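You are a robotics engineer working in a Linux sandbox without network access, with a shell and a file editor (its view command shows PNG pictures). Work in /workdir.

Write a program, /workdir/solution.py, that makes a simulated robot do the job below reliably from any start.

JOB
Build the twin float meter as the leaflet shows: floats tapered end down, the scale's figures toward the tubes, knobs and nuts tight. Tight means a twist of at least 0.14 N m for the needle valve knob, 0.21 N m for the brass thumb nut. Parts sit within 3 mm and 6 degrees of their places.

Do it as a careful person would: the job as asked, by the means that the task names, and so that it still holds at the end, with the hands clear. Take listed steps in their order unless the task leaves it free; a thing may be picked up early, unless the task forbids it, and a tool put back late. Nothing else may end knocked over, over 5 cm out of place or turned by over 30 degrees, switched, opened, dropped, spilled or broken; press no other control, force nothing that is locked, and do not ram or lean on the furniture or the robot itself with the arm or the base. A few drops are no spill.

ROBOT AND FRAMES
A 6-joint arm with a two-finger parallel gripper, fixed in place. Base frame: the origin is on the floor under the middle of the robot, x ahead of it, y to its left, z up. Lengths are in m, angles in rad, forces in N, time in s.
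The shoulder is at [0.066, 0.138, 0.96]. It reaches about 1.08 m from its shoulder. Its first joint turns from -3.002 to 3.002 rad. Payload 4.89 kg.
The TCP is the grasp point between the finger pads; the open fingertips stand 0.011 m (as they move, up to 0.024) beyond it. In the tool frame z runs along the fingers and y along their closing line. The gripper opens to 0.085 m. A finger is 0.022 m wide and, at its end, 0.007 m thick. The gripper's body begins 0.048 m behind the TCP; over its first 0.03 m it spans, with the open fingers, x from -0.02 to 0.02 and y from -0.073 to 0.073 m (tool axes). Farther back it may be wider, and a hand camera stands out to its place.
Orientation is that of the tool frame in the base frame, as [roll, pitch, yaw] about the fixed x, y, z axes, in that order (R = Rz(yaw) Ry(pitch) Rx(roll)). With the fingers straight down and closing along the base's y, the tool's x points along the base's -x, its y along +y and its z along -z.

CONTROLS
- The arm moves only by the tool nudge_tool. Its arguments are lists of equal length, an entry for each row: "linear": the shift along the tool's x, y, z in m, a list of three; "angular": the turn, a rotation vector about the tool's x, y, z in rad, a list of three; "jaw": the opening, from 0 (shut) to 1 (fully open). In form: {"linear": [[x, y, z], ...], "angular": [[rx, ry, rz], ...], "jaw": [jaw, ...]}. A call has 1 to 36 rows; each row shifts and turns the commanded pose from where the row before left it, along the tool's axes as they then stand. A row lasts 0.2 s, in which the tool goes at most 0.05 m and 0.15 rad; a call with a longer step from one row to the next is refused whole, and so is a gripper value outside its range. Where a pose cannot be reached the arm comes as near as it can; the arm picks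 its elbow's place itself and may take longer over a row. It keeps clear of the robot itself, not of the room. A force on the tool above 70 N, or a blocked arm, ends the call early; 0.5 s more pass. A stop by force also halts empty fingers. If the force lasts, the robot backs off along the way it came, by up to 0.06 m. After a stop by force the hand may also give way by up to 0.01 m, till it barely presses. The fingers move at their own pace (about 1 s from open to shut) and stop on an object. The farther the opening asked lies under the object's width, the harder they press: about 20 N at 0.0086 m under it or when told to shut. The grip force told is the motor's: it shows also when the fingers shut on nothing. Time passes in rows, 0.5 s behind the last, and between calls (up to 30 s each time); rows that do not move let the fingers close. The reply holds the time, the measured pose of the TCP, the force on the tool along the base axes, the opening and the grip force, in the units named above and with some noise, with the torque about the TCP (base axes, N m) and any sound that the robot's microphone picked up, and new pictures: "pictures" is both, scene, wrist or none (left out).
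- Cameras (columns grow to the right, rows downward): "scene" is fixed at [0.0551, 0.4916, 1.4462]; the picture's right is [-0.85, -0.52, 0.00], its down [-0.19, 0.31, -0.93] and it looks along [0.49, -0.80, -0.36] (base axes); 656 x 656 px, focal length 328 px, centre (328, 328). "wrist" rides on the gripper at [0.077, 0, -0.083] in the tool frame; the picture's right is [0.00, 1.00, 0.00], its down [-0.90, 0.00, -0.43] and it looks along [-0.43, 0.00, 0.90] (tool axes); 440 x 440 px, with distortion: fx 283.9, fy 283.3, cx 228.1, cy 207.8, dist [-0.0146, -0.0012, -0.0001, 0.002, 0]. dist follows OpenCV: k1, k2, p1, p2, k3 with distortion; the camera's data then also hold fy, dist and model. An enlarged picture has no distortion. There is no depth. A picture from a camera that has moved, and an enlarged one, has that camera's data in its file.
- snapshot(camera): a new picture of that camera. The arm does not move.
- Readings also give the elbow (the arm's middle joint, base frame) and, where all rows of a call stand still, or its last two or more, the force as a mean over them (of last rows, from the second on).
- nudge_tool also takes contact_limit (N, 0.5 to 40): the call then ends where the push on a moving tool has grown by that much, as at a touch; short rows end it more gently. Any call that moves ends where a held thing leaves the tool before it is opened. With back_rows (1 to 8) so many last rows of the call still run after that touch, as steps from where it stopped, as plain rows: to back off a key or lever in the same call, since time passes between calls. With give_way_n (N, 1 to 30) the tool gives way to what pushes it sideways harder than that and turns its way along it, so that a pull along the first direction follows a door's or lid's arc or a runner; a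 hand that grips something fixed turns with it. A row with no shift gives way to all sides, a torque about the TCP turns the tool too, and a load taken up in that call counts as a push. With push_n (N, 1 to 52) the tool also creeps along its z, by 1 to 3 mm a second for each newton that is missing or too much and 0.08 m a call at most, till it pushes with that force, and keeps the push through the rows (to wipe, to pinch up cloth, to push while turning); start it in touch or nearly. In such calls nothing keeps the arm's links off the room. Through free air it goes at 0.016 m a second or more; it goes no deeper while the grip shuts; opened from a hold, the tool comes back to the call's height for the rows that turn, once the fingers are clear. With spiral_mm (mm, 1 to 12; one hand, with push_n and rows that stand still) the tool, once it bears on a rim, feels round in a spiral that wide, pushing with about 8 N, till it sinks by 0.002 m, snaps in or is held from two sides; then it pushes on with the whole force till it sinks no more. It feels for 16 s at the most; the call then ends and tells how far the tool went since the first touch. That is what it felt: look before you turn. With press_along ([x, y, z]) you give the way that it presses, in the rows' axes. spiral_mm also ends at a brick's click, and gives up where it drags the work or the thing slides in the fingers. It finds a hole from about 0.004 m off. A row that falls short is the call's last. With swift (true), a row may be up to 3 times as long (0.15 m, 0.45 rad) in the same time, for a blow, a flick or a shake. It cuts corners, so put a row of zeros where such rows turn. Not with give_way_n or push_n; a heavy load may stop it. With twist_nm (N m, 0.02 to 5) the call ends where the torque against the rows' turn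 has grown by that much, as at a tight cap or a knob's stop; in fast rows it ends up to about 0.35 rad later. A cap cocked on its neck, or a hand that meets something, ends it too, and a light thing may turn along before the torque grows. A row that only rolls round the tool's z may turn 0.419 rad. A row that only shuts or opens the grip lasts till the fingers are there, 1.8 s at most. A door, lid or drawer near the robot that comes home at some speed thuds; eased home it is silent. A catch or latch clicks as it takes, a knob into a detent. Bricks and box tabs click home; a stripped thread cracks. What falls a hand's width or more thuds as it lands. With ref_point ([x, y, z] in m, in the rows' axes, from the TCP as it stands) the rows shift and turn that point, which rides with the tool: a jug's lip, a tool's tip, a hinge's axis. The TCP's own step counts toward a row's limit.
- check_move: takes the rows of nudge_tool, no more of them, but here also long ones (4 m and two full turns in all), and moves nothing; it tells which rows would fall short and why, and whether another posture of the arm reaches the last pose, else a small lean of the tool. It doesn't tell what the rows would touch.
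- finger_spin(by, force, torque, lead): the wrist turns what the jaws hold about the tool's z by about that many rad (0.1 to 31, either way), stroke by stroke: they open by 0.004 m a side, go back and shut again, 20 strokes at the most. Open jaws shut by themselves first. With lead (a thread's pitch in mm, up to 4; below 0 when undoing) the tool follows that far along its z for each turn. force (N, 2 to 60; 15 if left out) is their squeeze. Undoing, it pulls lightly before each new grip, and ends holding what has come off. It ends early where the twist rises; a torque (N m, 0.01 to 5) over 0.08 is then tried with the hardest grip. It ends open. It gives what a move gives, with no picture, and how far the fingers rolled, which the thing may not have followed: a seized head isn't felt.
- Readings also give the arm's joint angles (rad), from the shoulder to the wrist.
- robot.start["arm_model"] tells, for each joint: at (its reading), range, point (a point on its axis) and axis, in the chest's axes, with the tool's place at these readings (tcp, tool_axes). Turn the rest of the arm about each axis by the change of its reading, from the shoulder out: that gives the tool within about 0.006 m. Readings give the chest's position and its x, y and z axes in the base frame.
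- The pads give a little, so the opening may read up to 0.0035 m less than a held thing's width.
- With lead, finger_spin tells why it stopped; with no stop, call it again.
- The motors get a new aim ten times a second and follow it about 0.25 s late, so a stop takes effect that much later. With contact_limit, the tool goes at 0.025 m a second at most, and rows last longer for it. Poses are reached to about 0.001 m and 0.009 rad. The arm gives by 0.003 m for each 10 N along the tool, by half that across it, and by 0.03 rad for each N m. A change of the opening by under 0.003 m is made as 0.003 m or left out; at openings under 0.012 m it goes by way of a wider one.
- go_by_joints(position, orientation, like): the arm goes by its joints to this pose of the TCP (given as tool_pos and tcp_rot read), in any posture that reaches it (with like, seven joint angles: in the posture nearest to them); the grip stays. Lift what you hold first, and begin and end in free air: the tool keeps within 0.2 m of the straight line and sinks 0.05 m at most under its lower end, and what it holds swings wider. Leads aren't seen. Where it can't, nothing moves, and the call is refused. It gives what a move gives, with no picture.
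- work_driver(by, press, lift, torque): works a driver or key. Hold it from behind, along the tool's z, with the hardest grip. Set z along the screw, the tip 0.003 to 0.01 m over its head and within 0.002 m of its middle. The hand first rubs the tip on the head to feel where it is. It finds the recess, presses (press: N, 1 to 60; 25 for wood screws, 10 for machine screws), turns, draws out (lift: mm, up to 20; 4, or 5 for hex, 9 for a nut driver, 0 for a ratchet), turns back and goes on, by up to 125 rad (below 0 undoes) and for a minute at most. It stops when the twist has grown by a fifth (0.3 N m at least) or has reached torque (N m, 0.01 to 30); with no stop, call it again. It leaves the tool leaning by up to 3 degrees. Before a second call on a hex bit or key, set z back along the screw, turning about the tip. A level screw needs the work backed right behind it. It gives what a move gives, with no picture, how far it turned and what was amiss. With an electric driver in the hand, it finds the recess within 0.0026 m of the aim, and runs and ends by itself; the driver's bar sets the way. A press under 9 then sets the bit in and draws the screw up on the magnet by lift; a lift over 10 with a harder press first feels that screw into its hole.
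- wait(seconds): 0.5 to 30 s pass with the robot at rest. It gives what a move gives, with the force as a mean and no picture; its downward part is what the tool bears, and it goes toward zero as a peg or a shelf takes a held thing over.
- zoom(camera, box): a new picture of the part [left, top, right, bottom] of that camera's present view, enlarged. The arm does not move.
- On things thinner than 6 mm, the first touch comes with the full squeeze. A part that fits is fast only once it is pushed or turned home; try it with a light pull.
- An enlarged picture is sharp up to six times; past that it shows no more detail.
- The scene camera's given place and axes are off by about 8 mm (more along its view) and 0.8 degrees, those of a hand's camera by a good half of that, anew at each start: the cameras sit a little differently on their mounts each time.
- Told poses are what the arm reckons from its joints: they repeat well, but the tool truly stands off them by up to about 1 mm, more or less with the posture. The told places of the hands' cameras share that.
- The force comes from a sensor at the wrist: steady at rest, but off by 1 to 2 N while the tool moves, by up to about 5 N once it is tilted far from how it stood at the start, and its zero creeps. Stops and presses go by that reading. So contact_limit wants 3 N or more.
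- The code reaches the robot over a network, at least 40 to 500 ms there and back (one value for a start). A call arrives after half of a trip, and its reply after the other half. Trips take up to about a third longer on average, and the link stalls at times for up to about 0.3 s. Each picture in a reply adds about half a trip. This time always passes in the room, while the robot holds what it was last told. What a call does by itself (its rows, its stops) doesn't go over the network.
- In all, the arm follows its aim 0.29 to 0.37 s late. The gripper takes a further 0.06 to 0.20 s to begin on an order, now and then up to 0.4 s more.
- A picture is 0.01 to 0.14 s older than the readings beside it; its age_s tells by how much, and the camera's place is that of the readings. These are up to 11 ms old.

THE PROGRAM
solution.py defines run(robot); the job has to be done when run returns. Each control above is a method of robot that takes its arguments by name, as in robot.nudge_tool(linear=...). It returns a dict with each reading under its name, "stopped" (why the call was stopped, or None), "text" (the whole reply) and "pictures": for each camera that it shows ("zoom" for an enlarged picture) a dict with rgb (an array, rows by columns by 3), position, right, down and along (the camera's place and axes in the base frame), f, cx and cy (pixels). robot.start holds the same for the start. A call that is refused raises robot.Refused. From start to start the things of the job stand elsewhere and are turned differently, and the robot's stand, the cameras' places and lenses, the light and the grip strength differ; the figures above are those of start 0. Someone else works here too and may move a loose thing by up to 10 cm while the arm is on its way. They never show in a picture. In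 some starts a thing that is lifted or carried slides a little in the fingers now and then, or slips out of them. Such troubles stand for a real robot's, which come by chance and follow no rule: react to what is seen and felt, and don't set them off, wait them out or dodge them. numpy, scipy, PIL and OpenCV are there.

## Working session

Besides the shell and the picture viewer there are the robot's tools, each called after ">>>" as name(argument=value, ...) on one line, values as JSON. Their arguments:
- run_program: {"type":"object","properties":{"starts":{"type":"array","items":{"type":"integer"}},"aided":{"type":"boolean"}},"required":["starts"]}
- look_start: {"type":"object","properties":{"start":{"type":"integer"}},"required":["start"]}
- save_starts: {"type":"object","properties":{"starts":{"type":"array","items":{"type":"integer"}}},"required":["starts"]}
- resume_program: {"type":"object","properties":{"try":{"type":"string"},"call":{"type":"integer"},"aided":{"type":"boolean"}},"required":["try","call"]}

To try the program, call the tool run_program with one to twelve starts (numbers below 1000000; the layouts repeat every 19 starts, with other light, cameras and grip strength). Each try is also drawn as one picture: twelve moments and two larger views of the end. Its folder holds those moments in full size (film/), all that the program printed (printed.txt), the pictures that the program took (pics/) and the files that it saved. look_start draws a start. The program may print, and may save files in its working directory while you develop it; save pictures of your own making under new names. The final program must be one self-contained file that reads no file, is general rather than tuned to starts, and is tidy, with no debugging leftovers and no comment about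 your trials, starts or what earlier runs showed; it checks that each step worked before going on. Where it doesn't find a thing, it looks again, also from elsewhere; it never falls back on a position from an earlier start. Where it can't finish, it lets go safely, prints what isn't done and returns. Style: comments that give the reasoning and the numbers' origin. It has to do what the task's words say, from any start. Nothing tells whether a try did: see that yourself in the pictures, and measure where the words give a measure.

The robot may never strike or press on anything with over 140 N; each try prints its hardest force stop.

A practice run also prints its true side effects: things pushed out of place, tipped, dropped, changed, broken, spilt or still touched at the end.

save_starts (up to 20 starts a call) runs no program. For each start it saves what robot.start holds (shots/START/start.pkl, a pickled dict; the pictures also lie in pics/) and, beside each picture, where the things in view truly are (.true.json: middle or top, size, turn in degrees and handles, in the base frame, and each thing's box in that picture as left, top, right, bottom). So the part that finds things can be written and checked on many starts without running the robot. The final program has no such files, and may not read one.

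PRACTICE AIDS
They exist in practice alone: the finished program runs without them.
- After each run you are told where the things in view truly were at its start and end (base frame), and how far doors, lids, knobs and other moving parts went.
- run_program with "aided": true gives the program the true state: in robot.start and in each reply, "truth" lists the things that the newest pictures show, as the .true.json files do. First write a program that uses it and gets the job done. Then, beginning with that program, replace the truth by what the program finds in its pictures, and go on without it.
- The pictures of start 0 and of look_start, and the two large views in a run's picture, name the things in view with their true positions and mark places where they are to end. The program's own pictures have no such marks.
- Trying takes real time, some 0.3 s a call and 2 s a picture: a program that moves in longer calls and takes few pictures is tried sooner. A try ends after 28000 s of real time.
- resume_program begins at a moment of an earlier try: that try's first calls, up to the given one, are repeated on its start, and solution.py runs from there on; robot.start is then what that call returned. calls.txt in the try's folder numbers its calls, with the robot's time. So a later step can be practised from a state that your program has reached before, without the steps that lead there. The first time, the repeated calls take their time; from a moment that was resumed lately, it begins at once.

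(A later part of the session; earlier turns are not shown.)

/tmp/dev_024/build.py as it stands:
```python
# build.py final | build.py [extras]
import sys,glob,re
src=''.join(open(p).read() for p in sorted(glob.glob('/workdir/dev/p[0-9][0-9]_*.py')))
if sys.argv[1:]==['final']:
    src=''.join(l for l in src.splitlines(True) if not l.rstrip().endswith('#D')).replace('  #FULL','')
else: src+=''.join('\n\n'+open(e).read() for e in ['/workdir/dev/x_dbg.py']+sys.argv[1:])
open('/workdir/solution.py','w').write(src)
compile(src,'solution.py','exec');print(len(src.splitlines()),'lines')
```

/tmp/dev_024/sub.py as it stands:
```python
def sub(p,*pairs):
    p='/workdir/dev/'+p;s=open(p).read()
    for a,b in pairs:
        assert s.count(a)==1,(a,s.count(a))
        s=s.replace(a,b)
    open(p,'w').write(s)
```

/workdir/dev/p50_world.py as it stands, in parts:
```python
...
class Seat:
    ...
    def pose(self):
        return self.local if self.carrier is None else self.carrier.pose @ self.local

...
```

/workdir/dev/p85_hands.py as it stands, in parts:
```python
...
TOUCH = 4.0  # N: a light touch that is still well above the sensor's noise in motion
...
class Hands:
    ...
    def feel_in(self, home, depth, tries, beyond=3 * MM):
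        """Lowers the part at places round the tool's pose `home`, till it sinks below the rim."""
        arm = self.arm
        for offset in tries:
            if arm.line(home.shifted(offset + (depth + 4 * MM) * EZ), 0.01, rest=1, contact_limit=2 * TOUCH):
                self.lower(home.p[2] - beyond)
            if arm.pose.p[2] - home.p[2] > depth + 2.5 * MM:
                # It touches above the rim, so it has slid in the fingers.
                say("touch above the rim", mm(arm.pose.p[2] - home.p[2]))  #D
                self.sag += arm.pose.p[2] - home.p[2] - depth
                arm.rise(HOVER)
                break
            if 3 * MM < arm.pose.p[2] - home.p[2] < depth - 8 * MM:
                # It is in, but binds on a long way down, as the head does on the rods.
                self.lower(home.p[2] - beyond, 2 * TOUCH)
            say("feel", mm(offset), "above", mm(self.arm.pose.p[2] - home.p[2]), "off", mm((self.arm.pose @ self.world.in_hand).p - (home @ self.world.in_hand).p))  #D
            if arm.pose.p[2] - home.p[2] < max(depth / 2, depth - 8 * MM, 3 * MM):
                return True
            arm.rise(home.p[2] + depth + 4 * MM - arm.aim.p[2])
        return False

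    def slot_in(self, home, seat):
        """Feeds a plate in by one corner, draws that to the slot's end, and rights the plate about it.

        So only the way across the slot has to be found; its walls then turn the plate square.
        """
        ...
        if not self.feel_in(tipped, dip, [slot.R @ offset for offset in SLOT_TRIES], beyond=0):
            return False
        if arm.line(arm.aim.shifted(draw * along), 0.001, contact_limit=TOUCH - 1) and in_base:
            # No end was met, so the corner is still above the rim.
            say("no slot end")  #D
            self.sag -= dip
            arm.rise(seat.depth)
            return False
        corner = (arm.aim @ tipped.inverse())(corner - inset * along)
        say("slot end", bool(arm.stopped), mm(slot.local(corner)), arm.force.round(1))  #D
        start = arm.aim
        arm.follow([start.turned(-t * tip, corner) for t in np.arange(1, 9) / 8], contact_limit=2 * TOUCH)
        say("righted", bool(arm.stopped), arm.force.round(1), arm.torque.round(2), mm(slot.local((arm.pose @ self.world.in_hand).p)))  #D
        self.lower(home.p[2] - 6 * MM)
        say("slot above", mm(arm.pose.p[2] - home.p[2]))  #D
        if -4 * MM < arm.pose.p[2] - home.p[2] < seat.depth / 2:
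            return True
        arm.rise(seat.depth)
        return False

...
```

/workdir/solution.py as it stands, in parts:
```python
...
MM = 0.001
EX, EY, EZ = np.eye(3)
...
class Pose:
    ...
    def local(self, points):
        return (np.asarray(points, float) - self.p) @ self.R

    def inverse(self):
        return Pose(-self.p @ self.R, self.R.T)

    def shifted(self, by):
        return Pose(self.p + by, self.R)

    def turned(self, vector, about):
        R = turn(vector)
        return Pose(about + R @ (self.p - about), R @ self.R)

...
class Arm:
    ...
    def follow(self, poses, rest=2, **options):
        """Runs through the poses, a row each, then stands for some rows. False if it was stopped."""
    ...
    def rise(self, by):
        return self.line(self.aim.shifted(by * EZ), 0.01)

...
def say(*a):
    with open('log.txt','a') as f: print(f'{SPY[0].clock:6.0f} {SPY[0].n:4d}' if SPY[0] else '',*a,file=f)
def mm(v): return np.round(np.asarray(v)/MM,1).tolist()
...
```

View /workdir/pics/a.png

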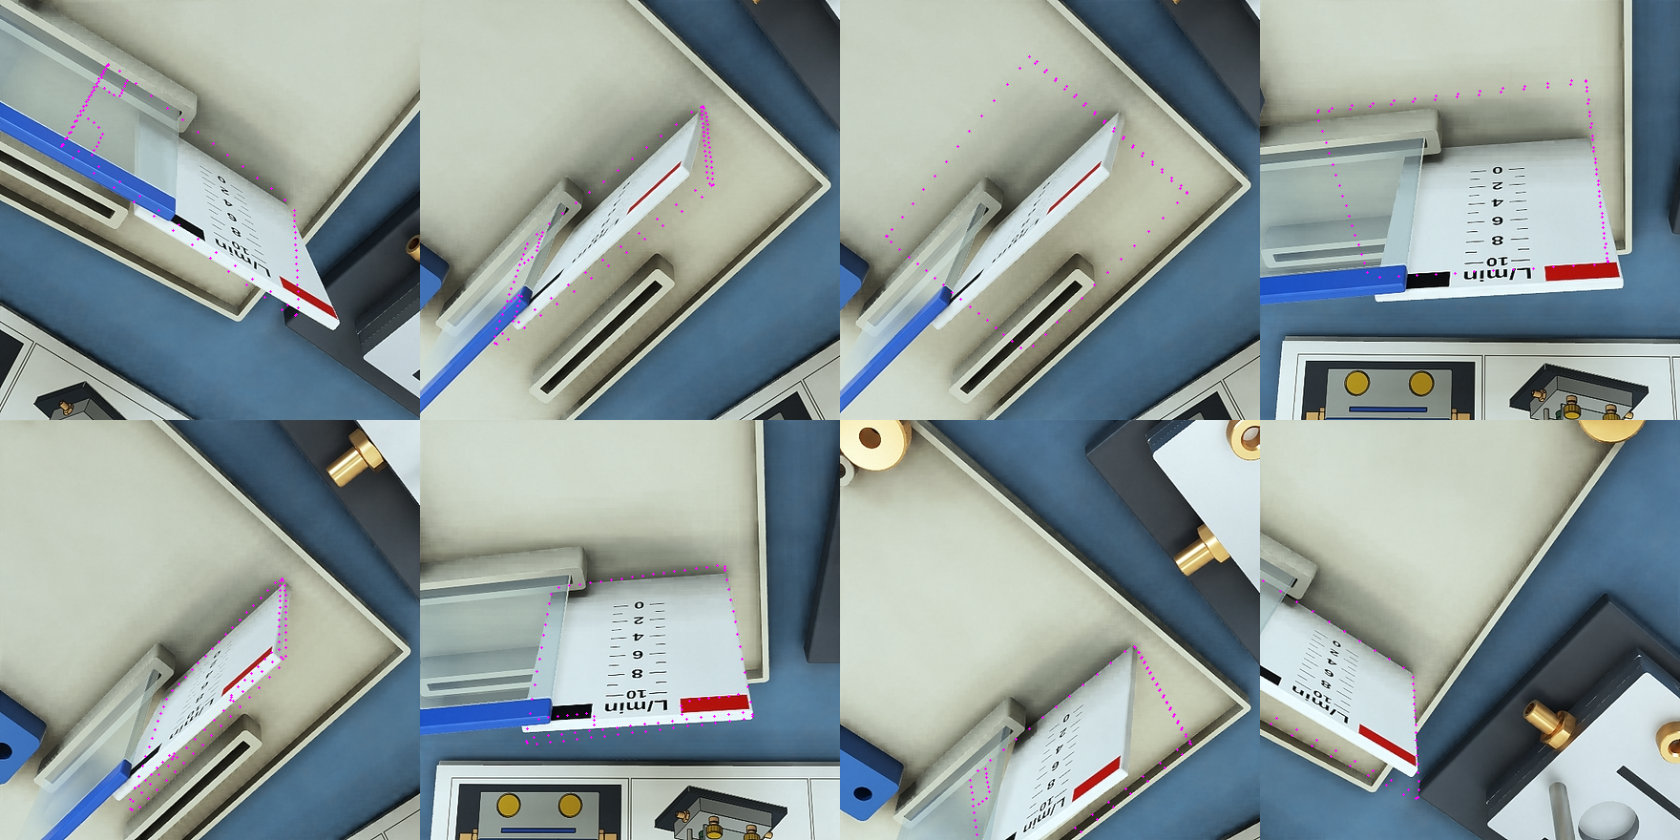

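```bash
cd /workdir; python3 - <<'E'
exec(open('/workdir/dev/sub.py').read())
sub('p85_hands.py',("""        corner = (arm.aim @ tipped.inverse())(corner - inset * along)
        say("slot end", bool(arm.stopped), mm(slot.local(corner)), arm.force.round(1))  #D
        start = arm.aim
        arm.follow([start.turned(-t * tip, corner) for t in np.arange(1, 9) / 8], contact_limit=2 * TOUCH)
""","""        # The leaning edge meets the slot's end at the rim. In the base the arm's spring keeps it there; a tray yields.
        start = arm.aim
        pivot = (start @ tipped.inverse())(corner - inset * along) + (not in_base) * dip * EZ
        say("slot end", bool(arm.stopped), mm(slot.local(pivot)), arm.force.round(1))  #D
        arm.follow([start.turned(-t * tip, pivot) for t in np.arange(1, 9) / 8], contact_limit=2 * TOUCH)
"""),
("""            return True
        arm.rise(seat.depth)
        return False

    def start_thread""","""            return True
        if not in_base:
            # The other corner is on the rim, so the tray stands farther on.
            seat.carrier.pose = seat.carrier.pose.shifted(1.5 * MM * along)
        arm.rise(seat.depth)
        return False

    def start_thread"""))
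E
grep -n "class Seat" -A22 dev/p50_world.py; grep -n "class Thing" -A40 dev/p50_world.py | head -70; python3 dev/build.py final; python3 dev/lint.py v; cp solution.py /tmp/final_027.py; rm -rf /tmp/dev_027; mkdir /tmp/dev_027; cp dev/*.py /tmp/dev_027/
```

```text
44:class Seat:
45-    """A pose for parts of some kinds, on a carrier or in the room, and how far (mm) below its rim that is."""
46-
47-    def __init__(self, kinds, local, carrier=None, depth=0):
48-        self.kinds, self.local, self.carrier, self.depth = kinds, local, carrier, depth * MM
49-
50-    @property
51-    def pose(self):
52-        return self.local if self.carrier is None else self.carrier.pose @ self.local
53-
54-    @property
55-    def middle(self):
56-        """Where the middle of a part in it is; the kinds that share a seat are of one size."""
57-        return self.pose(self.kinds[0].shape.middle)
58-
59-
60-def at_mm(x, y, z):
61-    return Pose(np.array([x, y, z]) * MM)
62-
63-
64-def placed(balls, pose):
65-    return np.c_[pose(balls[:, :3]), balls[:, 3]]
66-
17:class Thing:
18-    def __init__(self, name, shape, pose=None, coats=()):
19-        self.name, self.shape, self.pose, self.coats = name, shape, pose, coats
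20-
21-    @property
22-    def middle(self):
23-        return self.pose(self.shape.middle)
24-
25-    def distance(self, points):
26-        return np.min([solid.distance(self.pose.local(points)) for solid in self.shape.solids], 0)
27-
28-    def balls(self):
29-        """Balls that cover the thing, in its own frame."""
30-        size = self.shape.high - self.shape.low
31-        counts = np.ceil(size / (8 * MM)).astype(int)
32-        cells = (np.indices(counts).reshape(3, -1).T + 0.5) / counts
33-        return np.c_[self.shape.low + cells * size, np.full(len(cells), 4 * MM)]
34-
35-
36-class Part(Thing):
37-    def __init__(self, kind, pose=None):
38-        super().__init__(kind.name, kind.shape, pose, [Coat(None, kind.hull)])
39-        self.kind = kind
40-        self.on_base = None  # once it is mounted: its pose in the base's frame
41-        self.turning = 0.0  # how far it has been screwed in
42-
43-
44-class Seat:
45-    """A pose for parts of some kinds, on a carrier or in the room, and how far (mm) below its rim that is."""
46-
47-    def __init__(self, kinds, local, carrier=None, depth=0):
48-        self.kinds, self.local, self.carrier, self.depth = kinds, local, carrier, depth * MM
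49-
50-    @property
51-    def pose(self):
52-        return self.local if self.carrier is None else self.carrier.pose @ self.local
53-
54-    @property
55-    def middle(self):
56-        """Where the middle of a part in it is; the kinds that share a seat are of one size."""
57-        return self.pose(self.kinds[0].shape.middle)
2751 lines
undefined []
unused ['_']
unused attrs []
0 long lines
```

```bash
cd /workdir; grep -nE '#|"""' solution.py | cut -c1-150 | sed -n 1,260p
```

```text
1:"""Builds the twin float meter in the leaflet's order, by sight and by feel.
14:"""
28:# ------------------------------------------------------------------ geometry
36:    """The rotation matrix of a rotation vector."""
45:    """The rotation vector of the shortest turn that takes direction a to b."""
61:    """A rigid placement: pose(points) takes points from its own frame to the outer one."""
99:# -------------------------------------------------------------------- shapes
100:# A shape tells the signed distance of points to its surface (for clearances and for what hides
101:# what) and its contour as seen from an eye (for fitting it to pictures). Sizes are given in mm.
107:    """Points on visible edges, with the edges' directions and their kind."""
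138:    """A level rectangle's sides, without its rounded corners."""
149:    """The two outline edges of an upright cone frustum; low and high are (radius, height)."""
169:    """A roof on the ground: its ridge runs along x, `front` behind the edge at y = 0."""
183:    """The corners of the box round a solid or a shape."""
188:    """An upright solid cylinder."""
202:    """Which of the points are hidden from the eye by the solid, which stands at the pose."""
215:        # The steps are closest where the ray sets out, since a point's own body hides it there.
222:    """A thing made of simple solids, all opaque unless told otherwise, with the edges by which it is recognised."""
244:    """A solid of revolution about z; its profile lists (radius, height) round the material."""
252:        # The distances are tabled over a section through the whole body, then halved at the axis.
270:    """A turned part. Its profile starts on the axis and runs out, up and back in."""
277:# ------------------------------------------------------- the things of the job
278:# All sizes are in mm, measured by fitting these models to enlarged pictures. Each thing's frame
279:# has its origin under its middle and z up, as it stands in the finished meter.
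287:# The base's x runs to the right and its y to the back, as seen from the knobs' side.
321:    """Clear glass: it hides nothing of itself and is known by its five dark rings."""
329:    """A plate 80 x 104 with its face toward -y; marks are edges on that face as (x, z, x, z)."""
336:# The plates are 4 mm thick, less where their edges are rounded. Both edges of the clear guard's foot show.
365:# An A3 sheet that leans back by 27 degrees. It is found within 6 mm, so it is made 8 mm wider.
369:# -------------------------------------------------------------------- paints
372:    """A colour, as windows of hue (degrees), saturation and value; each may count less than fully.
375:    """
386:FURNITURE = np.array([(178, 167, 147), (71, 93, 114)])  # the trays' beige and the bench's blue in plain light
394:# An upright white face is grey in its own shade, and as beige as a tray in the light that one throws back.
397:# Bare metal takes on the colours round it.
399:# Where brass glints it is nearly white, which speaks for it only a little.
401:# Glass tints the beige trays and the blue bench toward the hues that lie between the two. Seen
402:# steeply it hardly does, so their own colours speak only a little against it.
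404:# A single pane may not tint a tray at all, but it always dulls the bench's blue from 0.37 to about 0.2.
410:    """A convex piece of a thing in one paint. With `beyond`, a direction and a distance (mm), it is
412:    Each of its pixels counts `weight` times."""
422:    """Points round an upright axis, at each (radius, height) of a profile."""
430:# What the fixtures have in the paints of the parts.
438:# --------------------------------------------------------------------- parts
445:    """A sort of part. The pads may bear on it across `width`, between the heights of `band` (mm),
447:    `beyond` is the one by which it is looked for. `mirrored` parts may go in either end up."""
484:# The plates are held by their edges: at their slots a finger on a face would meet the stops.
485:# Their small marks are surer signs than their faces, so they are given as much weight.
499:# ------------------------------------------------------------------ pictures
501:FAINT = 0.006  # the faintest edge, in tone per pixel: about twice what grain gives
505:    """A picture without distortion, and where its camera stood.
509:    """
518:        # A root evens out the contrast between dark and bright parts of the picture.
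524:        """How much each pixel looks like the paint, from 0 to 1."""
530:        # The median drops the thin seams in which two other colours mix to this one.
535:        """For step edges and dark lines, and for each sector of their normal: where they are, 0 to 255."""
551:        """The convex outline of points in the picture, in sixteenths of a pixel."""
555:        """Marks how far off the hand is wherever it is in the picture."""
571:        """Pixels per metre at a point."""
575:        """Which points fall inside the picture and aren't behind the gripper."""
588:    """What is learnt about a camera: how it sits against its told place, and what makes its colours true."""
595:    """The shape's contour in the outer frame, less what the other (shape, pose) pairs hide."""
606:    """For each point of a contour, the picture's edge that lies across it within reach (m)."""
633:        """Weights that fade for edges farther off than the spread (m)."""
637:        """How each offset (m) shrinks with a shift and a turn of the contour about a point."""
646:    """Moves a pose till the shape's contour lies on the pictures' edges.
653:    """
679:        # Of two places that fit alike, the nearer wins.
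707:    """A square grid over a level plane, on which pictures are redrawn as if seen from above."""
724:        """Where a pattern fits best, as (likeness, x, y, yaw); it lists rectangles (x0, x1, y0, y1, value)."""
733:            # The light and the dark part of the pattern count the same.
741:# ------------------------------------------------------------------- the arm
748:    """How far the fingertips stand beyond the TCP: the fingers swing on links of 57.5 mm."""
753:    """Points all over a slab whose (y, z) outline is given; it reaches half_width(z) to each side."""
768:    """The hand's surface as small balls (x, y, z, radius) in the tool frame, at an opening.
772:    """
790:    """The arm's joints: after the first, three parallel axes, then an offset wrist."""
791:    STRETCH = 0.25  # the least bend of the elbow that is used: a straight arm can't follow a line
792:    RESERVE = 0.08  # of each joint's range
793:    FOLD = 2.5  # of the fifth joint: from 2.6 rad on the camera may meet the forearm
794:    # How far the first joint can turn, by the shoulder's angle, before the forearm meets the pedestal's mast.
809:        """The wrist's middle, the first joint's angle, the parallel axes and the wrist's offset."""
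825:        """The joint angles for a pose and balls round the forearm and wrist, or None out of reach."""
836:        # Low down and this near, the wrist would meet the pedestal.
840:        # The wrist's housings are about 0.1 m thick, and end some 0.07 m beyond where their axes cross.
847:        """Poses after a up to b, on a straight line; the last joint keeps within its range."""
856:    """Moves the tool, and keeps the latest readings.
860:    """
874:        """Runs rows of (shift, spin, opening), given in the tool's axes. False if it was stopped."""
893:        """Runs through the poses, a row each, then stands for some rows. False if it was stopped."""
897:            # A row takes 0.05 m and 0.15 rad at most.
903:        """A straight, short move, at a stride (m) a row."""
913:        """Takes up the aim anew once the arm is at rest: after a stop in a quick row it swings on."""
922:# ------------------------------------------------------- what stands where
925:    """A step didn't work; the message says what was seen or felt."""
929:    """The arm can't get there; nothing has moved."""
933:    """A part that was felt to go into its place doesn't show there."""
948:        """Balls that cover the thing, in its own frame."""
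959:        self.on_base = None  # once it is mounted: its pose in the base's frame
960:        self.turning = 0.0  # how far it has been screwed in
964:    """A pose for parts of some kinds, on a carrier or in the room, and how far (mm) below its rim that is."""
975:        """Where the middle of a part in it is; the kinds that share a seat are of one size."""
988:    """The solids of some things, as they stand now, and the bench's top."""
998:        """The least gap of a set of balls (or of each of several sets) to each solid nearby."""
1016:        """How high the things reach that stand under or over some points."""
1024:        """A cost for passing near things: about 1 for each at 1 mm, and no way at all under that."""
1030:    """All that is known of the bench, and the arm that moves over it."""
1038:        self.attitude = np.eye(3)  # in which the present part was last seen
1039:        self.failed = []  # poses of the tool at which the present part couldn't be taken
1055:        """The height of the broad, level surface at or under a point."""
1066:        """Of the hand and the arm at a pose of the tool; below zero also where it is out of reach."""
1071:        """Corner poses from a pose up to a height. Near the mast the arm swings away from it. Where the
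1072:        reach ends, the hand leans toward the robot about its lowest point, and then is drawn toward it."""
1089:        """Corner poses of the lowest clear way to the goal: those up and across, and those down again.
1092:        """
1105:        """Goes to a pose by a clear way; on top of it the fingers take on a new opening, if one is given."""
1107:            # The part may have slid in the fingers, so it comes down slowly and stops at a touch.
1121:        """Lifts the hand till its lowest point is a height above the bench."""
1132:                # The arm follows late and cuts corners, so it stands a row at each.
1138:# --------------------------------------------------------------------- grips
1141:    """How the tool sits on a part (`tool`, in the part's frame), but for its azimuth round the axis."""
1146:        # The pads are 22 mm wide and 38 mm long; a margin of 1 mm allows for a miss.
1147:        # They bear on a line along the part's axis; on a plate, that runs just under the face that is nearer the hand.
1155:            # A good grip bears on a good length of the part, well within the pads' edges.
1160:            # Held low down, a plate leaves the hand little room over a slot.
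1170:        """Where balls that ride with the tool are, for each azimuth."""
1175:        """How far the tool leans off the vertical, for each azimuth."""
1186:    """All grips that bear on 4 mm of the part or more. The fingers close square to its axis, and
1187:    lean about that closing line; a spot near the part's top lies some depth behind their tips."""
1191:        # A plate that has fallen may have its top in a corner, or stand on it.
1199:            # A plate that lies flat is caught by the pads' lower corners, which then are 0.9 mm off the floor.
1208:    """The open hand, and its pads where they end up: they reach farther as they close."""
1214:    """The tool at a part, with the opening that the fingers have while they are off it."""
1221:STEEPEST = 1.75  # the tool leans at most a little beyond the level
1225:    """The cheapest way to have a grip on a part at a pose, if one costs less than the limit."""
1234:        # A few of the balls give a bound that rules out most azimuths quickly.
1243:            # With the last joint near its middle, the camera is on the robot's side.
1255:    """A way to take a part from where it is to a goal: the stance for taking it, and the cost of it all."""
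1262:    """The cheapest move of a part to a pose, if one costs less than the limit."""
1267:    # The scale keeps its face to the front: then the hand's azimuth is the same at both ends.
1274:        # The fingertips alone tell what each grip costs at the least, so few have to be tried in full.
1294:    """The tool's poses before and after the push with the shut fingertips that frees a part best, or None."""
1304:        # A round part may roll on, so it is never pushed toward an edge nearby.
1313:        # The shut fingers reach 7 to 13 mm to each side.
1326:# --------------------------------------------------------- recognising parts
1330:    """The ways in which a part may stand, lean or lie, as rotations."""
1331:    # Each entry has a turn about y, then a tilt about x (degrees), and how many headings are tried.
1337:        # A plate may also stay on its edge with one corner on a tray's rim, or on its side.
1349:    """How far apart two poses of a part are, where that is most."""
1359:    """The lesser of a blurred map's two curvatures: about 1 on a round patch of that radius, 0 on a line."""
1366:    """What some views show of the paints, but for what the things that are known account for."""
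1372:        """For each pixel, from 1 (the paint) to -1 (another); 0 where it tells nothing."""
1384:        """For each place at a height, the share of the views that have the paint there."""
1389:        """The places where the views agree best on a patch of the paint, at about a height."""
1392:            # The shadows along rims and edges are black too, but they are long, and have no bright cap.
1398:            # A broad patch gives one place: its middle.
1406:        """The views that show a place, one from each standpoint, those that show it best first."""
1416:    """Slides a part's outlines, as the views would cast them on the floor, over the paints there."""
1428:        """The votes that the part gathers in an attitude where it gathers most, and its pose there."""
1448:        """Tries small turns of the part; one that stands level stays so."""
1458:    """The pose moved onto the floor that its lowest point is near to."""
1465:    """A part fitted to some views from a first pose, and how well they bear it out.
1470:    """
1494:        # What shows less than a third of its edges proves little.
1504:    """The finding for a part that keeps its height, and stays level if it was."""
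1510:    """The finding for a loose part, which stays on its floor."""
1516:WELL_SEEN = 0.65  # a right pose shows 0.7 to 0.9 of an opaque part's edges, a wrong one about 0.3
1520:    """Edges that are found count for a pose and those that are missing against it, however many it has."""
1522:    # A plate that is seen edge on covers little, and so easily has the right paint all over.
1528:    """Fits again from attitudes close by while many edges are missing: the fit may have caught on wrong ones."""
1544:    """The pose in which a plate would lie on ground of some heights: on the lowest plane that clears them all."""
1553:    """A plate may also lie or lean on other things: it is tried lying higher up, and in all poses round its top."""
1575:    # What it lies on tells its slope better than the pictures do; but it may only just miss that.
1582:    """The poses of a plate in a slot, whose play lets it lean by about 3 degrees."""
1587:    """The poses of a plate with one corner down in a slot, and its lower edge on the slot's end, 16 mm higher."""
1593:    """The poses of a plate that stands on a holder's mouth and leans on the plate in the next, 56 mm away."""
1601:    """How well the views bear out the red corner that the scale has on its face, at a pose; 0 if it is hidden."""
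1613:    """The poses in which the scale has the same outline."""
1618:    """Of the poses in which a plate has the same outline, the one that it is taken to have."""
1620:        # Its faces are alike: the one that is to the front, or else on top, counts as its front.
1622:    # Where no mark shows, it has turned the least since it was last seen; which side is its face was surest then.
1628:    """The best finding for a part of a kind that may be near a place, or None without a view of it."""
1643:    # Either end up is always tried, and the best few of the other attitudes that differ from each other.
1652:        # Before the white block and the tubes its paint tells nothing, so there its edges count double.
1671:# ------------------------------------------------------------------- looking
1674:    """Takes the wrist camera to where it sees a thing, and fits the thing to what it shows."""
1685:        """An enlarged picture, about a span (m) wide at the target, from where the arm stands."""
1688:        # Beyond six times an enlargement shows no more.
1697:        """The tool's pose at which the camera looks at the target from an azimuth, a slant off the vertical."""
1703:        """Faces a target from the given side, or from the nearest one that is within reach and has a free view."""
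1704:        # Open fingers leave the widest view.
1723:# ------------------------------------------------------ the bench's fixtures
1731:    """From 0 for pixels that are coloured or darker than a share of white, to 1 for white ones."""
1737:    """The corners of the blue bench top, as far as the views show it."""
1747:    """The bench's frame from the scene camera: in its middle, with y away from the robot."""
1754:# Seen from above: the base is a light block with two dark slots on a dark plate, a tray a light
1755:# square on the dark bench, and the leaflet's foot a light bar with the bench before it.
1760:LEVEL = (0, 0, 1e3, 1e5, 1e5, 0)  # the stiffness for a thing that stands on a known floor
1764:    """The pose within reach (m, rad) of another at which a pattern fits a picture best."""
1773:    """The base's fit to one picture. Its height is left free, as the camera may be off its told place."""
1780:    """Finds the camera's error on its mount that makes all fits of the base agree; gives the base's pose."""
1801:    """The trays to both sides of the base; their holders tell which is which."""
1813:    """Sets the camera's gains and vividness so that the trays and the bench take on their true colours."""
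1816:    # Parts cover only a small share of both, so the medians are theirs.
1825:# --------------------------------------------------------- finding the parts
1827:# Till they are found, the things on the bench are taken to fill these boxes: the tallest loose
1828:# part stands 108 mm high, the base's rods 184 mm and the leaflet, behind them, 270 mm.
1833:# Places (m, in the base's frame) that are looked at from two sides each, and those sides' azimuths.
1838:# The paints in the order in which they are looked for, the doubtful ones last, and the quality from
1839:# which a finding is beyond doubt. Right ones reach 1.3 to 1.9, but only about 1 for glass.
1841:DOUBT = 0.3  # a finding so far under that still counts if there is no better one
1842:# In the meter other parts hide much of a part, so less is asked: least of the scale behind the
1843:# tubes, most of the guard and the head, which are in full view.
1851:        # A scale that has fallen may be stood in the guard's slot, which is still free then, to be taken anew.
1859:        """Finds the base, and calibrates the camera on it; then the leaflet, the trays and the parts."""
1891:        """Looks at the base from far, near and all round: only so do a shift and a turn of the camera differ."""
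1907:        """While a part is missing it may stand anywhere, so the hand keeps above all of them."""
1916:        """Four enlarged pictures from each standpoint: the smallest part needs about 2 pixels a mm."""
1933:        """Finds the missing parts that some views of the bench hint at."""
1953:        """Yields places worth a close look, the likeliest first, for as long as a part of the paint is missing."""
1957:        # The guard's band may jut out over the edge by half the guard's length.
1959:        # A part's middle is about 10 mm up, or 50 mm if it is tall or has fallen on the base.
1966:                # Upright it may show no white, but its red mark, which is then about twice as high as its middle.
1981:        """The loose part of a paint that close looks at a place show, if any."""
1984:        # Starting on the side where the hand is saves a swing.
1994:                # The clear guard's band also fits onto the head, but not the head onto that band.
2000:                    # The pictures' edges may have cut it off.
2005:        # Colour without edges is only a patch of the same paint.
2013:        """Looks at both sides of a standing scale till its red corner shows. If not, it stands on its head."""
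2018:                # In the guard's slot, only a steep view passes the stops.
2024:        """The scale hardly shows before the white block; but once it was felt to go into the guard's slot,
2025:        only its lean and its facing are in doubt."""
2036:        """How far a place is within the bench's edge."""
2043:        """Gives the pose to a missing part of its kind; with none missing, someone has moved a known one."""
2048:        """Looks for a part where it was last seen, then all over the bench, from ever more sides."""
2058:        """Corrects the base's pose by a picture from where the hand is. False if that doesn't show it there."""
2064:        # A right fit finds 0.5 to 0.9 of the edges; one that is off along a side still finds up to 0.4.
2073:        """The pose near one of some poses in the meter at which the views show a part, if they do."""
2079:            # Only what is opaque and nearer hides the part's paint.
2091:        """Looks for the base from high above: someone may have moved it."""
2106:        """The roomiest place on the bare bench before the base, where a part can be stood or laid."""
2109:        # Low things such as a tray's rim hinder the hand less than tall ones.
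2116:# ------------------------------------------------------------------ handling
2118:TOUCH = 4.0  # N: a light touch that is still well above the sensor's noise in motion
2120:LEVEL_HAND = 1.0  # rad off the vertical, beyond which the camera tells little of where the base stands
2122:# Where to try again (mm) when a part meets the rim. Round holes have about 1.3 mm of play and
2123:# chamfer; a slot has 0.3 mm and no chamfer, but only the way across it matters at first.
2130:    """Takes parts up and puts them into seats, by sight and then by feel."""
2134:        self.sag = 0.0  # how much lower the held part is felt to hang than it looks
2137:        # The pads give, so the opening reads up to 3.5 mm under the width.
2145:        """Where a part may be put down to be taken anew: upright if possible, else lying, else as it is."""
2162:        # The wrist can't always give it half a turn in one move, so it may be stood on its edge halfway.
2164:        # It is laid face up if possible, and let go a little above the bench, so that the pads may reach round it.
2169:        """Takes a part to its seat or, if no good grip suits both ends, a stage nearer. True if it is in."""
2175:        # Only those help that are better than where it is.
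2178:        # A move that costs 6 has a weak grip and passes within a millimetre or two of several things.
2179:        # To stand up a plate that lies in the open costs 8 or 9.
2198:        """Pushes a part that can't be taken where it is toward more room, too lightly to drag the base along."""
2210:        """Lowers the open fingers round a part. The force reading wavers while the tool moves, so
2211:        only a second stop at the same height counts as a touch."""
```

>>> run_program(starts=[1023,1024,1025,1027,1028,1033])

```text
start 1023: the program ran to its end; ended at 1855 s after 634 calls; force stops 0; side effects: none; picture: runs/027_start1023/film.png
truly, at the start (base frame, m): wide tube bush middle [0.638, -0.103, 0.753], turned -120.0 degrees; wide sight tube middle [0.571, -0.145, 0.794], turned -88.0 degrees; wide float middle [0.741, 0.012, 0.751], turned 3.0 degrees; wide float stop middle [0.677, -0.244, 0.754], turned -41.0 degrees; narrow tube bush middle [0.672, -0.166, 0.753], turned 105.0 degrees; narrow sight tube middle [0.74, -0.255, 0.794], turned -134.0 degrees; narrow float middle [0.837, -0.159, 0.755], turned -10.0 degrees; narrow float stop middle [0.684, -0.3, 0.754], turned 96.0 degrees; scale plate middle [0.407, -0.637, 0.796], turned -138.0 degrees; splash guard middle [0.37, -0.595, 0.796], turned -138.0 degrees; head block middle [0.281, -0.557, 0.752], turned 26.0 degrees; needle valve knob middle [0.392, -0.492, 0.759], turned -68.0 degrees; brass thumb nut middle [0.299, -0.659, 0.751], turned 153.0 degrees; needle valve knob middle [0.278, -0.373, 0.755], turned 174.0 degrees; brass thumb nut middle [0.255, -0.484, 0.751], turned 19.0 degrees; tube parts tray middle [0.708, -0.167, 0.748], turned -134.0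 degrees
truly, at the end (base frame, m): wide tube bush middle [0.582, -0.361, 0.781], turned -177.0 degrees; wide sight tube middle [0.582, -0.362, 0.83], turned 179.0 degrees; wide float middle [0.582, -0.362, 0.791], turned -149.0 degrees; narrow tube bush middle [0.551, -0.392, 0.781], turned 130.0 degrees; narrow sight tube middle [0.551, -0.392, 0.83], turned 130.0 degrees; narrow float middle [0.55, -0.392, 0.791], turned 179.0 degrees; scale plate middle [0.585, -0.396, 0.816], turned -136.0 degrees; splash guard middle [0.548, -0.358, 0.816], turned -136.0 degrees; head block middle [0.567, -0.378, 0.9], turned 44.0 degrees; needle valve knob middle [0.554, -0.315, 0.796], turned -63.0 degrees; brass thumb nut middle [0.528, -0.415, 0.915], turned 82.0 degrees; needle valve knob middle [0.505, -0.363, 0.796], turned -128.0 degrees; brass thumb nut middle [0.605, -0.339, 0.916], turned 86.0 degrees; float meter base middle [0.561, -0.371, 0.832], turned -136.0 degrees; float meter leaflet middle [0.732, -0.557, 0.873], turned -136.0 degrees; frame parts tray middle [0.338, -0.559, 0.75], turned -138.0 degrees
needle valve knob: tight, at 0.21 N m
needle valve knob: in place
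needle valve knob: tight, at 0.22 N m
needle valve knob: in place
wide tube bush: in place
narrow tube bush: in place
wide sight tube: in place
narrow sight tube: in place
wide float: in place
narrow float: in place
wide float stop: in place
narrow float stop: in place
scale plate: in place
splash guard: in place
head block: in place
brass thumb nut: in place
brass thumb nut: in place
brass thumb nut: tight, at 0.23 N m
brass thumb nut: tight, at 0.23 N m
brass thumb nut: tight, at 0.24 N m
The meter is built.

start 1024: the program ran to its end; ended at 1751 s after 662 calls; force stops 0; side effects: none; picture: runs/027_start1024/film.png
truly, at the start (base frame, m): wide tube bush middle [0.83, 0.013, 0.753], turned -43.0 degrees; wide sight tube middle [0.861, -0.124, 0.794], turned 56.0 degrees; wide float middle [0.607, -0.044, 0.751], turned 6.0 degrees; wide float stop middle [0.931, -0.044, 0.751], turned 40.0 degrees; narrow tube bush middle [0.831, -0.227, 0.749], turned -62.0 degrees; narrow sight tube middle [0.807, -0.168, 0.794], turned -135.0 degrees; narrow float stop middle [0.768, -0.217, 0.754], turned -16.0 degrees; scale plate middle [0.498, -0.548, 0.796], turned -138.0 degrees; splash guard middle [0.461, -0.506, 0.796], turned -138.0 degrees; head block middle [0.422, -0.435, 0.752], turned -132.0 degrees; needle valve knob middle [0.313, -0.337, 0.755], turned 154.0 degrees; brass thumb nut middle [0.368, -0.562, 0.751], turned -111.0 degrees; needle valve knob middle [0.412, -0.258, 0.755], turned -9.0 degrees; brass thumb nut middle [0.216, -0.445, 0.748], turned -126.0 degrees; frame parts tray middle [0.429, -0.47, 0.75], turned -138.0 degrees
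truly, at the end (base frame, m): wide tube bush middle [0.654, -0.291, 0.781], turned -90.0 degrees; wide sight tube middle [0.655, -0.292, 0.83], turned 102.0 degrees; wide float middle [0.655, -0.293, 0.791], turned 71.0 degrees; narrow tube bush middle [0.623, -0.322, 0.781], turned -27.0 degrees; narrow sight tube middle [0.623, -0.322, 0.83], turned -79.0 degrees; scale plate middle [0.657, -0.325, 0.816], turned -136.0 degrees; splash guard middle [0.62, -0.288, 0.816], turned -136.0 degrees; head block middle [0.638, -0.307, 0.9], turned 44.0 degrees; needle valve knob middle [0.577, -0.292, 0.796], turned -154.0 degrees; brass thumb nut middle [0.677, -0.269, 0.915], turned -70.0 degrees; needle valve knob middle [0.626, -0.245, 0.796], turned 82.0 degrees; brass thumb nut middle [0.6, -0.344, 0.915], turned -123.0 degrees; float meter base middle [0.633, -0.301, 0.832], turned -136.0 degrees; float meter leaflet middle [0.848, -0.425, 0.873], turned -132.0 degrees; tube parts tray middle [0.776, -0.08, 0.748], turned -135.0 degrees; frame parts tray middle [0.429, -0.47, 0.75], turned -138.0 degrees
needle valve knob: it isn't where it was seen
needle valve knob: tight, at 0.21 N m
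needle valve knob: in place
needle valve knob: tight, at 0.22 N m
needle valve knob: in place
wide tube bush: in place
narrow tube bush: in place
wide sight tube: in place
narrow sight tube: in place
wide float: in place
narrow float: in place
wide float stop: in place
narrow float stop: in place
scale plate: in place
splash guard: in place
head block: in place
brass thumb nut: in place
brass thumb nut: in place
brass thumb nut: tight, at 0.34 N m
brass thumb nut: tight, at 0.36 N m
brass thumb nut: tight, at 0.38 N m
The meter is built.

start 1025: the program ran to its end; ended at 2183 s after 809 calls; force stops 0; side effects: none; picture: runs/027_start1025/film.png
truly, at the start (base frame, m): wide tube bush middle [0.685, -0.358, 0.753], turned 140.0 degrees; wide sight tube middle [0.768, -0.306, 0.794], turned 25.0 degrees; wide float middle [0.631, -0.24, 0.755], turned -168.0 degrees; wide float stop middle [0.674, -0.051, 0.75], turned 90.0 degrees; narrow tube bush middle [0.753, -0.164, 0.753], turned 154.0 degrees; narrow sight tube middle [0.735, -0.342, 0.794], turned -140.0 degrees; narrow float middle [0.55, -0.182, 0.751], turned 158.0 degrees; narrow float stop middle [0.691, -0.172, 0.754], turned 41.0 degrees; scale plate middle [0.415, -0.658, 0.796], turned -135.0 degrees; splash guard middle [0.375, -0.619, 0.796], turned -135.0 degrees; head block middle [0.329, -0.572, 0.752], turned -135.0 degrees; needle valve knob middle [0.249, -0.509, 0.759], turned -153.0 degrees; brass thumb nut middle [0.193, -0.578, 0.751], turned -4.0 degrees; needle valve knob middle [0.3, -0.421, 0.755], turned -71.0 degrees; brass thumb nut middle [0.455, -0.545, 0.751], turned -92.0 degrees; frame parts tray middle [0.342, -0.585, 0.75], turned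 -135.0 degrees
truly, at the end (base frame, m): wide tube bush middle [0.584, -0.432, 0.781], turned 127.0 degrees; wide sight tube middle [0.584, -0.432, 0.83], turned -100.0 degrees; narrow tube bush middle [0.551, -0.463, 0.781], turned 41.0 degrees; narrow sight tube middle [0.551, -0.463, 0.83], turned 131.0 degrees; scale plate middle [0.586, -0.466, 0.816], turned -135.0 degrees; splash guard middle [0.548, -0.429, 0.816], turned -135.0 degrees; head block middle [0.568, -0.448, 0.9], turned -135.0 degrees; needle valve knob middle [0.506, -0.434, 0.796], turned -89.0 degrees; brass thumb nut middle [0.529, -0.486, 0.915], turned 70.0 degrees; needle valve knob middle [0.554, -0.386, 0.796], turned -52.0 degrees; brass thumb nut middle [0.605, -0.409, 0.915], turned 117.0 degrees; float meter base middle [0.562, -0.442, 0.832], turned -135.0 degrees; float meter leaflet middle [0.745, -0.601, 0.873], turned -133.0 degrees; tube parts tray middle [0.711, -0.252, 0.748], turned -140.0 degrees; frame parts tray middle [0.342, -0.585, 0.75], turned -135.0 degrees
needle valve knob: tight, at 0.21 N m
needle valve knob: in place
needle valve knob: tight, at 0.23 N m
needle valve knob: in place
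wide tube bush: in place
narrow tube bush: the arm was stopped on its way: stopped in row 7: the held thing left the tool; the commanded pose is now the measured one
narrow tube bush: in place
wide sight tube: in place
narrow sight tube: in place
wide float: the arm was stopped on its way: stopped in row 16: the held thing left the tool; the commanded pose is now the measured one
wide float: in place
narrow float: in place
wide float stop: in place
narrow float stop: in place
scale plate: in place
splash guard: in place
head block: in place
brass thumb nut: in place
brass thumb nut: the arm was stopped on its way: stopped in row 10: the held thing left the tool; the commanded pose is now the measured one
brass thumb nut: it isn't where it was seen
brass thumb nut: in place
brass thumb nut: tight, at 0.35 N m
brass thumb nut: tight, at 0.36 N m
brass thumb nut: tight, at 0.37 N m
The meter is built.

start 1027: the program ran to its end; ended at 2068 s after 672 calls; force stops 0; side effects: none; picture: runs/027_start1027/film.png
truly, at the start (base frame, m): wide tube bush middle [0.787, -0.047, 0.753], turned -60.0 degrees; wide sight tube middle [0.68, -0.129, 0.794], turned 157.0 degrees; wide float middle [0.721, -0.148, 0.755], turned -23.0 degrees; wide float stop middle [0.917, -0.095, 0.75], turned -142.0 degrees; narrow tube bush middle [0.628, -0.022, 0.749], turned 92.0 degrees; narrow sight tube middle [0.77, -0.215, 0.794], turned -133.0 degrees; narrow float middle [0.757, 0.065, 0.751], turned -93.0 degrees; narrow float stop middle [0.719, -0.252, 0.754], turned -57.0 degrees; scale plate middle [0.458, -0.565, 0.796], turned -137.0 degrees; splash guard middle [0.419, -0.524, 0.796], turned -137.0 degrees; head block middle [0.404, -0.422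, 0.752], turned -47.0 degrees; needle valve knob middle [0.443, -0.359, 0.755], turned 78.0 degrees; brass thumb nut middle [0.393, -0.3, 0.75], turned 123.0 degrees; needle valve knob middle [0.289, -0.585, 0.755], turned 146.0 degrees; brass thumb nut middle [0.319, -0.4, 0.751], turned 135.0 degrees; frame parts tray middle [0.386, -0.489, 0.75], turned -137.0 degrees
truly, at the end (base frame, m): wide tube bush middle [0.619, -0.327, 0.781], turned 176.0 degrees; wide sight tube middle [0.619, -0.327, 0.83], turned 51.0 degrees; narrow tube bush middle [0.587, -0.357, 0.781], turned 144.0 degrees; narrow sight tube middle [0.587, -0.357, 0.83], turned 126.0 degrees; scale plate middle [0.621, -0.361, 0.816], turned -136.0 degrees; splash guard middle [0.585, -0.323, 0.816], turned -136.0 degrees; head block middle [0.603, -0.342, 0.9], turned 45.0 degrees; needle valve knob middle [0.59, -0.28, 0.796], turned 69.0 degrees; brass thumb nut middle [0.642, -0.304, 0.915], turned 135.0 degrees; needle valve knob middle [0.542, -0.328, 0.796], turned -143.0 degrees; brass thumb nut middle [0.565, -0.38, 0.915], turned 136.0 degrees; float meter base middle [0.598, -0.336, 0.832], turned -136.0 degrees; float meter leaflet middle [0.761, -0.504, 0.873], turned -139.0 degrees; tube parts tray middle [0.736, -0.128, 0.748], turned -133.0 degrees; frame parts tray middle [0.386, -0.489, 0.75], turned -137.0 degrees
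needle valve knob: tight, at 0.21 N m
needle valve knob: in place
needle valve knob: tight, at 0.21 N m
needle valve knob: in place
wide tube bush: in place
narrow tube bush: in place
wide sight tube: in place
narrow sight tube: in place
wide float: in place
narrow float: in place
wide float stop: in place
narrow float stop: it isn't where it was seen
narrow float stop: in place
scale plate: in place
splash guard: in place
head block: in place
brass thumb nut: in place
brass thumb nut: in place
brass thumb nut: tight, at 0.23 N m
brass thumb nut: tight, at 0.23 N m
brass thumb nut: tight, at 0.26 N m
The meter is built.

start 1028: the program ran to its end; ended at 1846 s after 642 calls; force stops 0; side effects: none; picture: runs/027_start1028/film.png
truly, at the start (base frame, m): wide tube bush middle [0.664, -0.258, 0.753], turned 81.0 degrees; wide sight tube middle [0.828, -0.076, 0.79], turned 134.0 degrees; wide float middle [0.617, -0.19, 0.755], turned -134.0 degrees; wide float stop middle [0.481, -0.125, 0.75], turned -42.0 degrees; narrow tube bush middle [0.865, -0.126, 0.749], turned 31.0 degrees; narrow sight tube middle [0.701, -0.203, 0.794], turned -135.0 degrees; narrow float middle [0.609, -0.243, 0.751], turned 116.0 degrees; narrow float stop middle [0.67, -0.168, 0.754], turned -32.0 degrees; scale plate middle [0.393, -0.548, 0.796], turned -135.0 degrees; splash guard middle [0.353, -0.508, 0.796], turned -135.0 degrees; head block middle [0.334, -0.409, 0.752], turned 74.0 degrees; needle valve knob middle [0.416, -0.442, 0.759], turned -8.0 degrees; brass thumb nut middle [0.172, -0.423, 0.75], turned 17.0 degrees; needle valve knob middle [0.243, -0.604, 0.753], turned -48.0 degrees; brass thumb nut middle [0.249, -0.331, 0.748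], turned -134.0 degrees; tube parts tray middle [0.67, -0.115, 0.748], turned -135.0 degrees
truly, at the end (base frame, m): wide tube bush middle [0.548, -0.326, 0.781], turned 177.0 degrees; wide sight tube middle [0.548, -0.326, 0.83], turned 26.0 degrees; wide float middle [0.547, -0.326, 0.791], turned 146.0 degrees; narrow tube bush middle [0.517, -0.357, 0.781], turned 58.0 degrees; narrow sight tube middle [0.517, -0.357, 0.83], turned 126.0 degrees; narrow float middle [0.517, -0.357, 0.791], turned -40.0 degrees; scale plate middle [0.551, -0.36, 0.816], turned -135.0 degrees; splash guard middle [0.514, -0.323, 0.816], turned -135.0 degrees; head block middle [0.533, -0.342, 0.9], turned 46.0 degrees; needle valve knob middle [0.519, -0.28, 0.796], turned 31.0 degrees; brass thumb nut middle [0.495, -0.38, 0.915], turned -151.0 degrees; needle valve knob middle [0.471, -0.328, 0.796], turned 143.0 degrees; brass thumb nut middle [0.571, -0.303, 0.916], turned -69.0 degrees; float meter base middle [0.527, -0.336, 0.832], turned -135.0 degrees; float meter leaflet middle [0.7, -0.501, 0.873], turned -141.0 degrees; frame parts tray middle [0.32, -0.474, 0.75], turned -135.0 degrees
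needle valve knob: tight, at 0.22 N m
needle valve knob: in place
needle valve knob: tight, at 0.19 N m
needle valve knob: in place
wide tube bush: in place
narrow tube bush: in place
wide sight tube: in place
narrow sight tube: in place
wide float: in place
narrow float: in place
wide float stop: in place
narrow float stop: in place
scale plate: in place
splash guard: in place
head block: in place
brass thumb nut: in place
brass thumb nut: in place
brass thumb nut: tight, at 0.29 N m
brass thumb nut: tight, at 0.31 N m
brass thumb nut: tight, at 0.28 N m
The meter is built.

start 1033: the program ran to its end; ended at 2800 s after 1286 calls; force stops 0; side effects: none; picture: runs/027_start1033/film.png
truly, at the start (base frame, m): wide tube bush middle [0.754, -0.254, 0.753], turned 112.0 degrees; wide sight tube middle [0.632, -0.134, 0.794], turned -171.0 degrees; wide float middle [0.741, -0.188, 0.755], turned -160.0 degrees; wide float stop middle [0.527, -0.246, 0.75], turned -62.0 degrees; narrow tube bush middle [0.768, -0.133, 0.753], turned 71.0 degrees; narrow sight tube middle [0.736, -0.309, 0.794], turned -135.0 degrees; narrow float middle [0.744, -0.065, 0.751], turned 133.0 degrees; narrow float stop middle [0.688, -0.227, 0.754], turned 37.0 degrees; scale plate middle [0.421, -0.657, 0.796], turned -136.0 degrees; splash guard middle [0.383, -0.617, 0.796], turned -136.0 degrees; head block middle [0.281, -0.597, 0.752], turned -63.0 degrees; needle valve knob middle [0.41, -0.446, 0.749], turned 61.0 degrees; brass thumb nut middle [0.28, -0.454, 0.75], turned 142.0 degrees; needle valve knob middle [0.458, -0.529, 0.759], turned 51.0 degrees; brass thumb nut middle [0.483, -0.616, 0.752], turned 73.0 degrees; tube parts tray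 middle [0.705, -0.221, 0.748], turned -135.0 degrees
truly, at the end (base frame, m): wide tube bush middle [0.585, -0.433, 0.789], turned -86.0 degrees; wide sight tube middle [0.449, -0.328, 0.79], turned -130.0 degrees; wide float middle [0.741, -0.188, 0.755], turned -160.0 degrees; wide float stop middle [0.527, -0.246, 0.75], turned -62.0 degrees; narrow tube bush middle [0.552, -0.463, 0.781], turned 26.0 degrees; narrow sight tube middle [0.736, -0.309, 0.794], turned -135.0 degrees; narrow float stop middle [0.688, -0.227, 0.754], turned 37.0 degrees; scale plate middle [0.421, -0.657, 0.796], turned -136.0 degrees; splash guard middle [0.382, -0.617, 0.796], turned -136.0 degrees; head block middle [0.28, -0.597, 0.752], turned -63.0 degrees; needle valve knob middle [0.554, -0.386, 0.796], turned 35.0 degrees; brass thumb nut middle [0.28, -0.454, 0.75], turned 142.0 degrees; needle valve knob middle [0.506, -0.434, 0.796], turned 130.0 degrees; brass thumb nut middle [0.483, -0.616, 0.752], turned 73.0 degrees; float meter base middle [0.562, -0.442, 0.832], turned -135.0 degrees; frame parts tray middle [0.349, -0.582, 0.75], turned -136.0 degrees
needle valve knob: tight, at 0.20 N m
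needle valve knob: in place
needle valve knob: tight, at 0.22 N m
needle valve knob: in place
wide tube bush: the arm was stopped on its way: stopped in row 4: the held thing left the tool; the commanded pose is now the measured one
wide tube bush: the fingers shut to 35 mm
wide tube bush: the fingers shut to 18 mm
wide tube bush: the fingers shut to 18 mm
wide tube bush: in place
narrow tube bush: in place
wide sight tube: it doesn't go into its place
wide sight tube: the arm was stopped on its way: stopped in row 6: the force on the tool changed by as much as was asked; the commanded pose now lies on the row's line, as far along as the tool got
wide sight tube: it doesn't go into its place
wide sight tube: the arm was stopped on its way: stopped in row 6: the force on the tool changed by as much as was asked; the commanded pose now lies on the row's line, as far along as the tool got
wide sight tube: it doesn't go into its place
wide sight tube: the arm was stopped on its way: stopped in row 6: the force on the tool changed by as much as was asked; the commanded pose now lies on the row's line, as far along as the tool got
wide sight tube: the arm was stopped on its way: stopped in row 12: the held thing left the tool; the commanded pose is now the measured one
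wide sight tube: the arm was stopped on its way: stopped in row 6: the force on the tool changed by as much as was asked; the commanded pose now lies on the row's line, as far along as the tool got
wide sight tube: it doesn't go into its place
wide sight tube: the arm was stopped on its way: stopped in row 6: the force on the tool changed by as much as was asked; the commanded pose now lies on the row's line, as far along as the tool got
wide sight tube: the arm was stopped on its way: stopped in row 6: the force on the tool changed by as much as was asked; the commanded pose now lies on the row's line, as far along as the tool got
wide sight tube: it doesn't go into its place
Stopped: it doesn't go into its place.
Not done: wide sight tube, narrow sight tube, wide float, narrow float, wide float stop, narrow float stop, scale plate, splash guard, head block, brass thumb nut, brass thumb nut, tightening the nuts
```

```bash
cd /workdir; ls runs/027_start1033 | head; ls runs/027_start1033/pics | wc -l; ls runs/027_start1033/pics | head -5; head -3 runs/027_start1033/calls.txt | cut -c1-300; grep -n "left the tool" runs/027_start1033/calls.txt | cut -c1-200 | head; grep -n "BUSH\|def bush" -A3 dev/p20_models.py | head -70
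```

```text
calls.txt
film
film.png
pics
printed.txt
solution.py
428
000_scene.json
000_scene.png
000_wrist.json
000_wrist.png
002_zoom.json
1 3.0 s nudge_tool
2 3.1 s zoom
3 4.8 s nudge_tool
27:def bush_shape(r):
28-    return turned_shape([(0, 0), (r - 1.2, 0), (r, 1.2), (r, 18), (r - 1.9, 18), (r - 3.1, 16.8), (r - 3.1, 8), (0, 8)],
29-                        [circle(0, 0, 8, 1.4, 8)])
30-
--
183:def bush_kind(name, r):
184-    return Kind(name, bush_shape(r), [Coat(GREEN, hoops((r - 1.2, 0), (r, 1.2), (r, 18)))], 2 * r, (1.2, 18))
185-
186-
--
206:WIDE_BUSH, NARROW_BUSH = bush_kind("wide tube bush", 16.5), bush_kind("narrow tube bush", 13.5)
207-WIDE_TUBE, NARROW_TUBE = tube_kind("wide sight tube", 13), tube_kind("narrow sight tube", 10)
208-WIDE_FLOAT, NARROW_FLOAT = float_kind("wide float", 9, 6, RED), float_kind("narrow float", 6.25, 4, BLACK)
209-WIDE_STOP, NARROW_STOP = stop_kind("wide float stop", 14.5), stop_kind("narrow float stop", 11.5)
```

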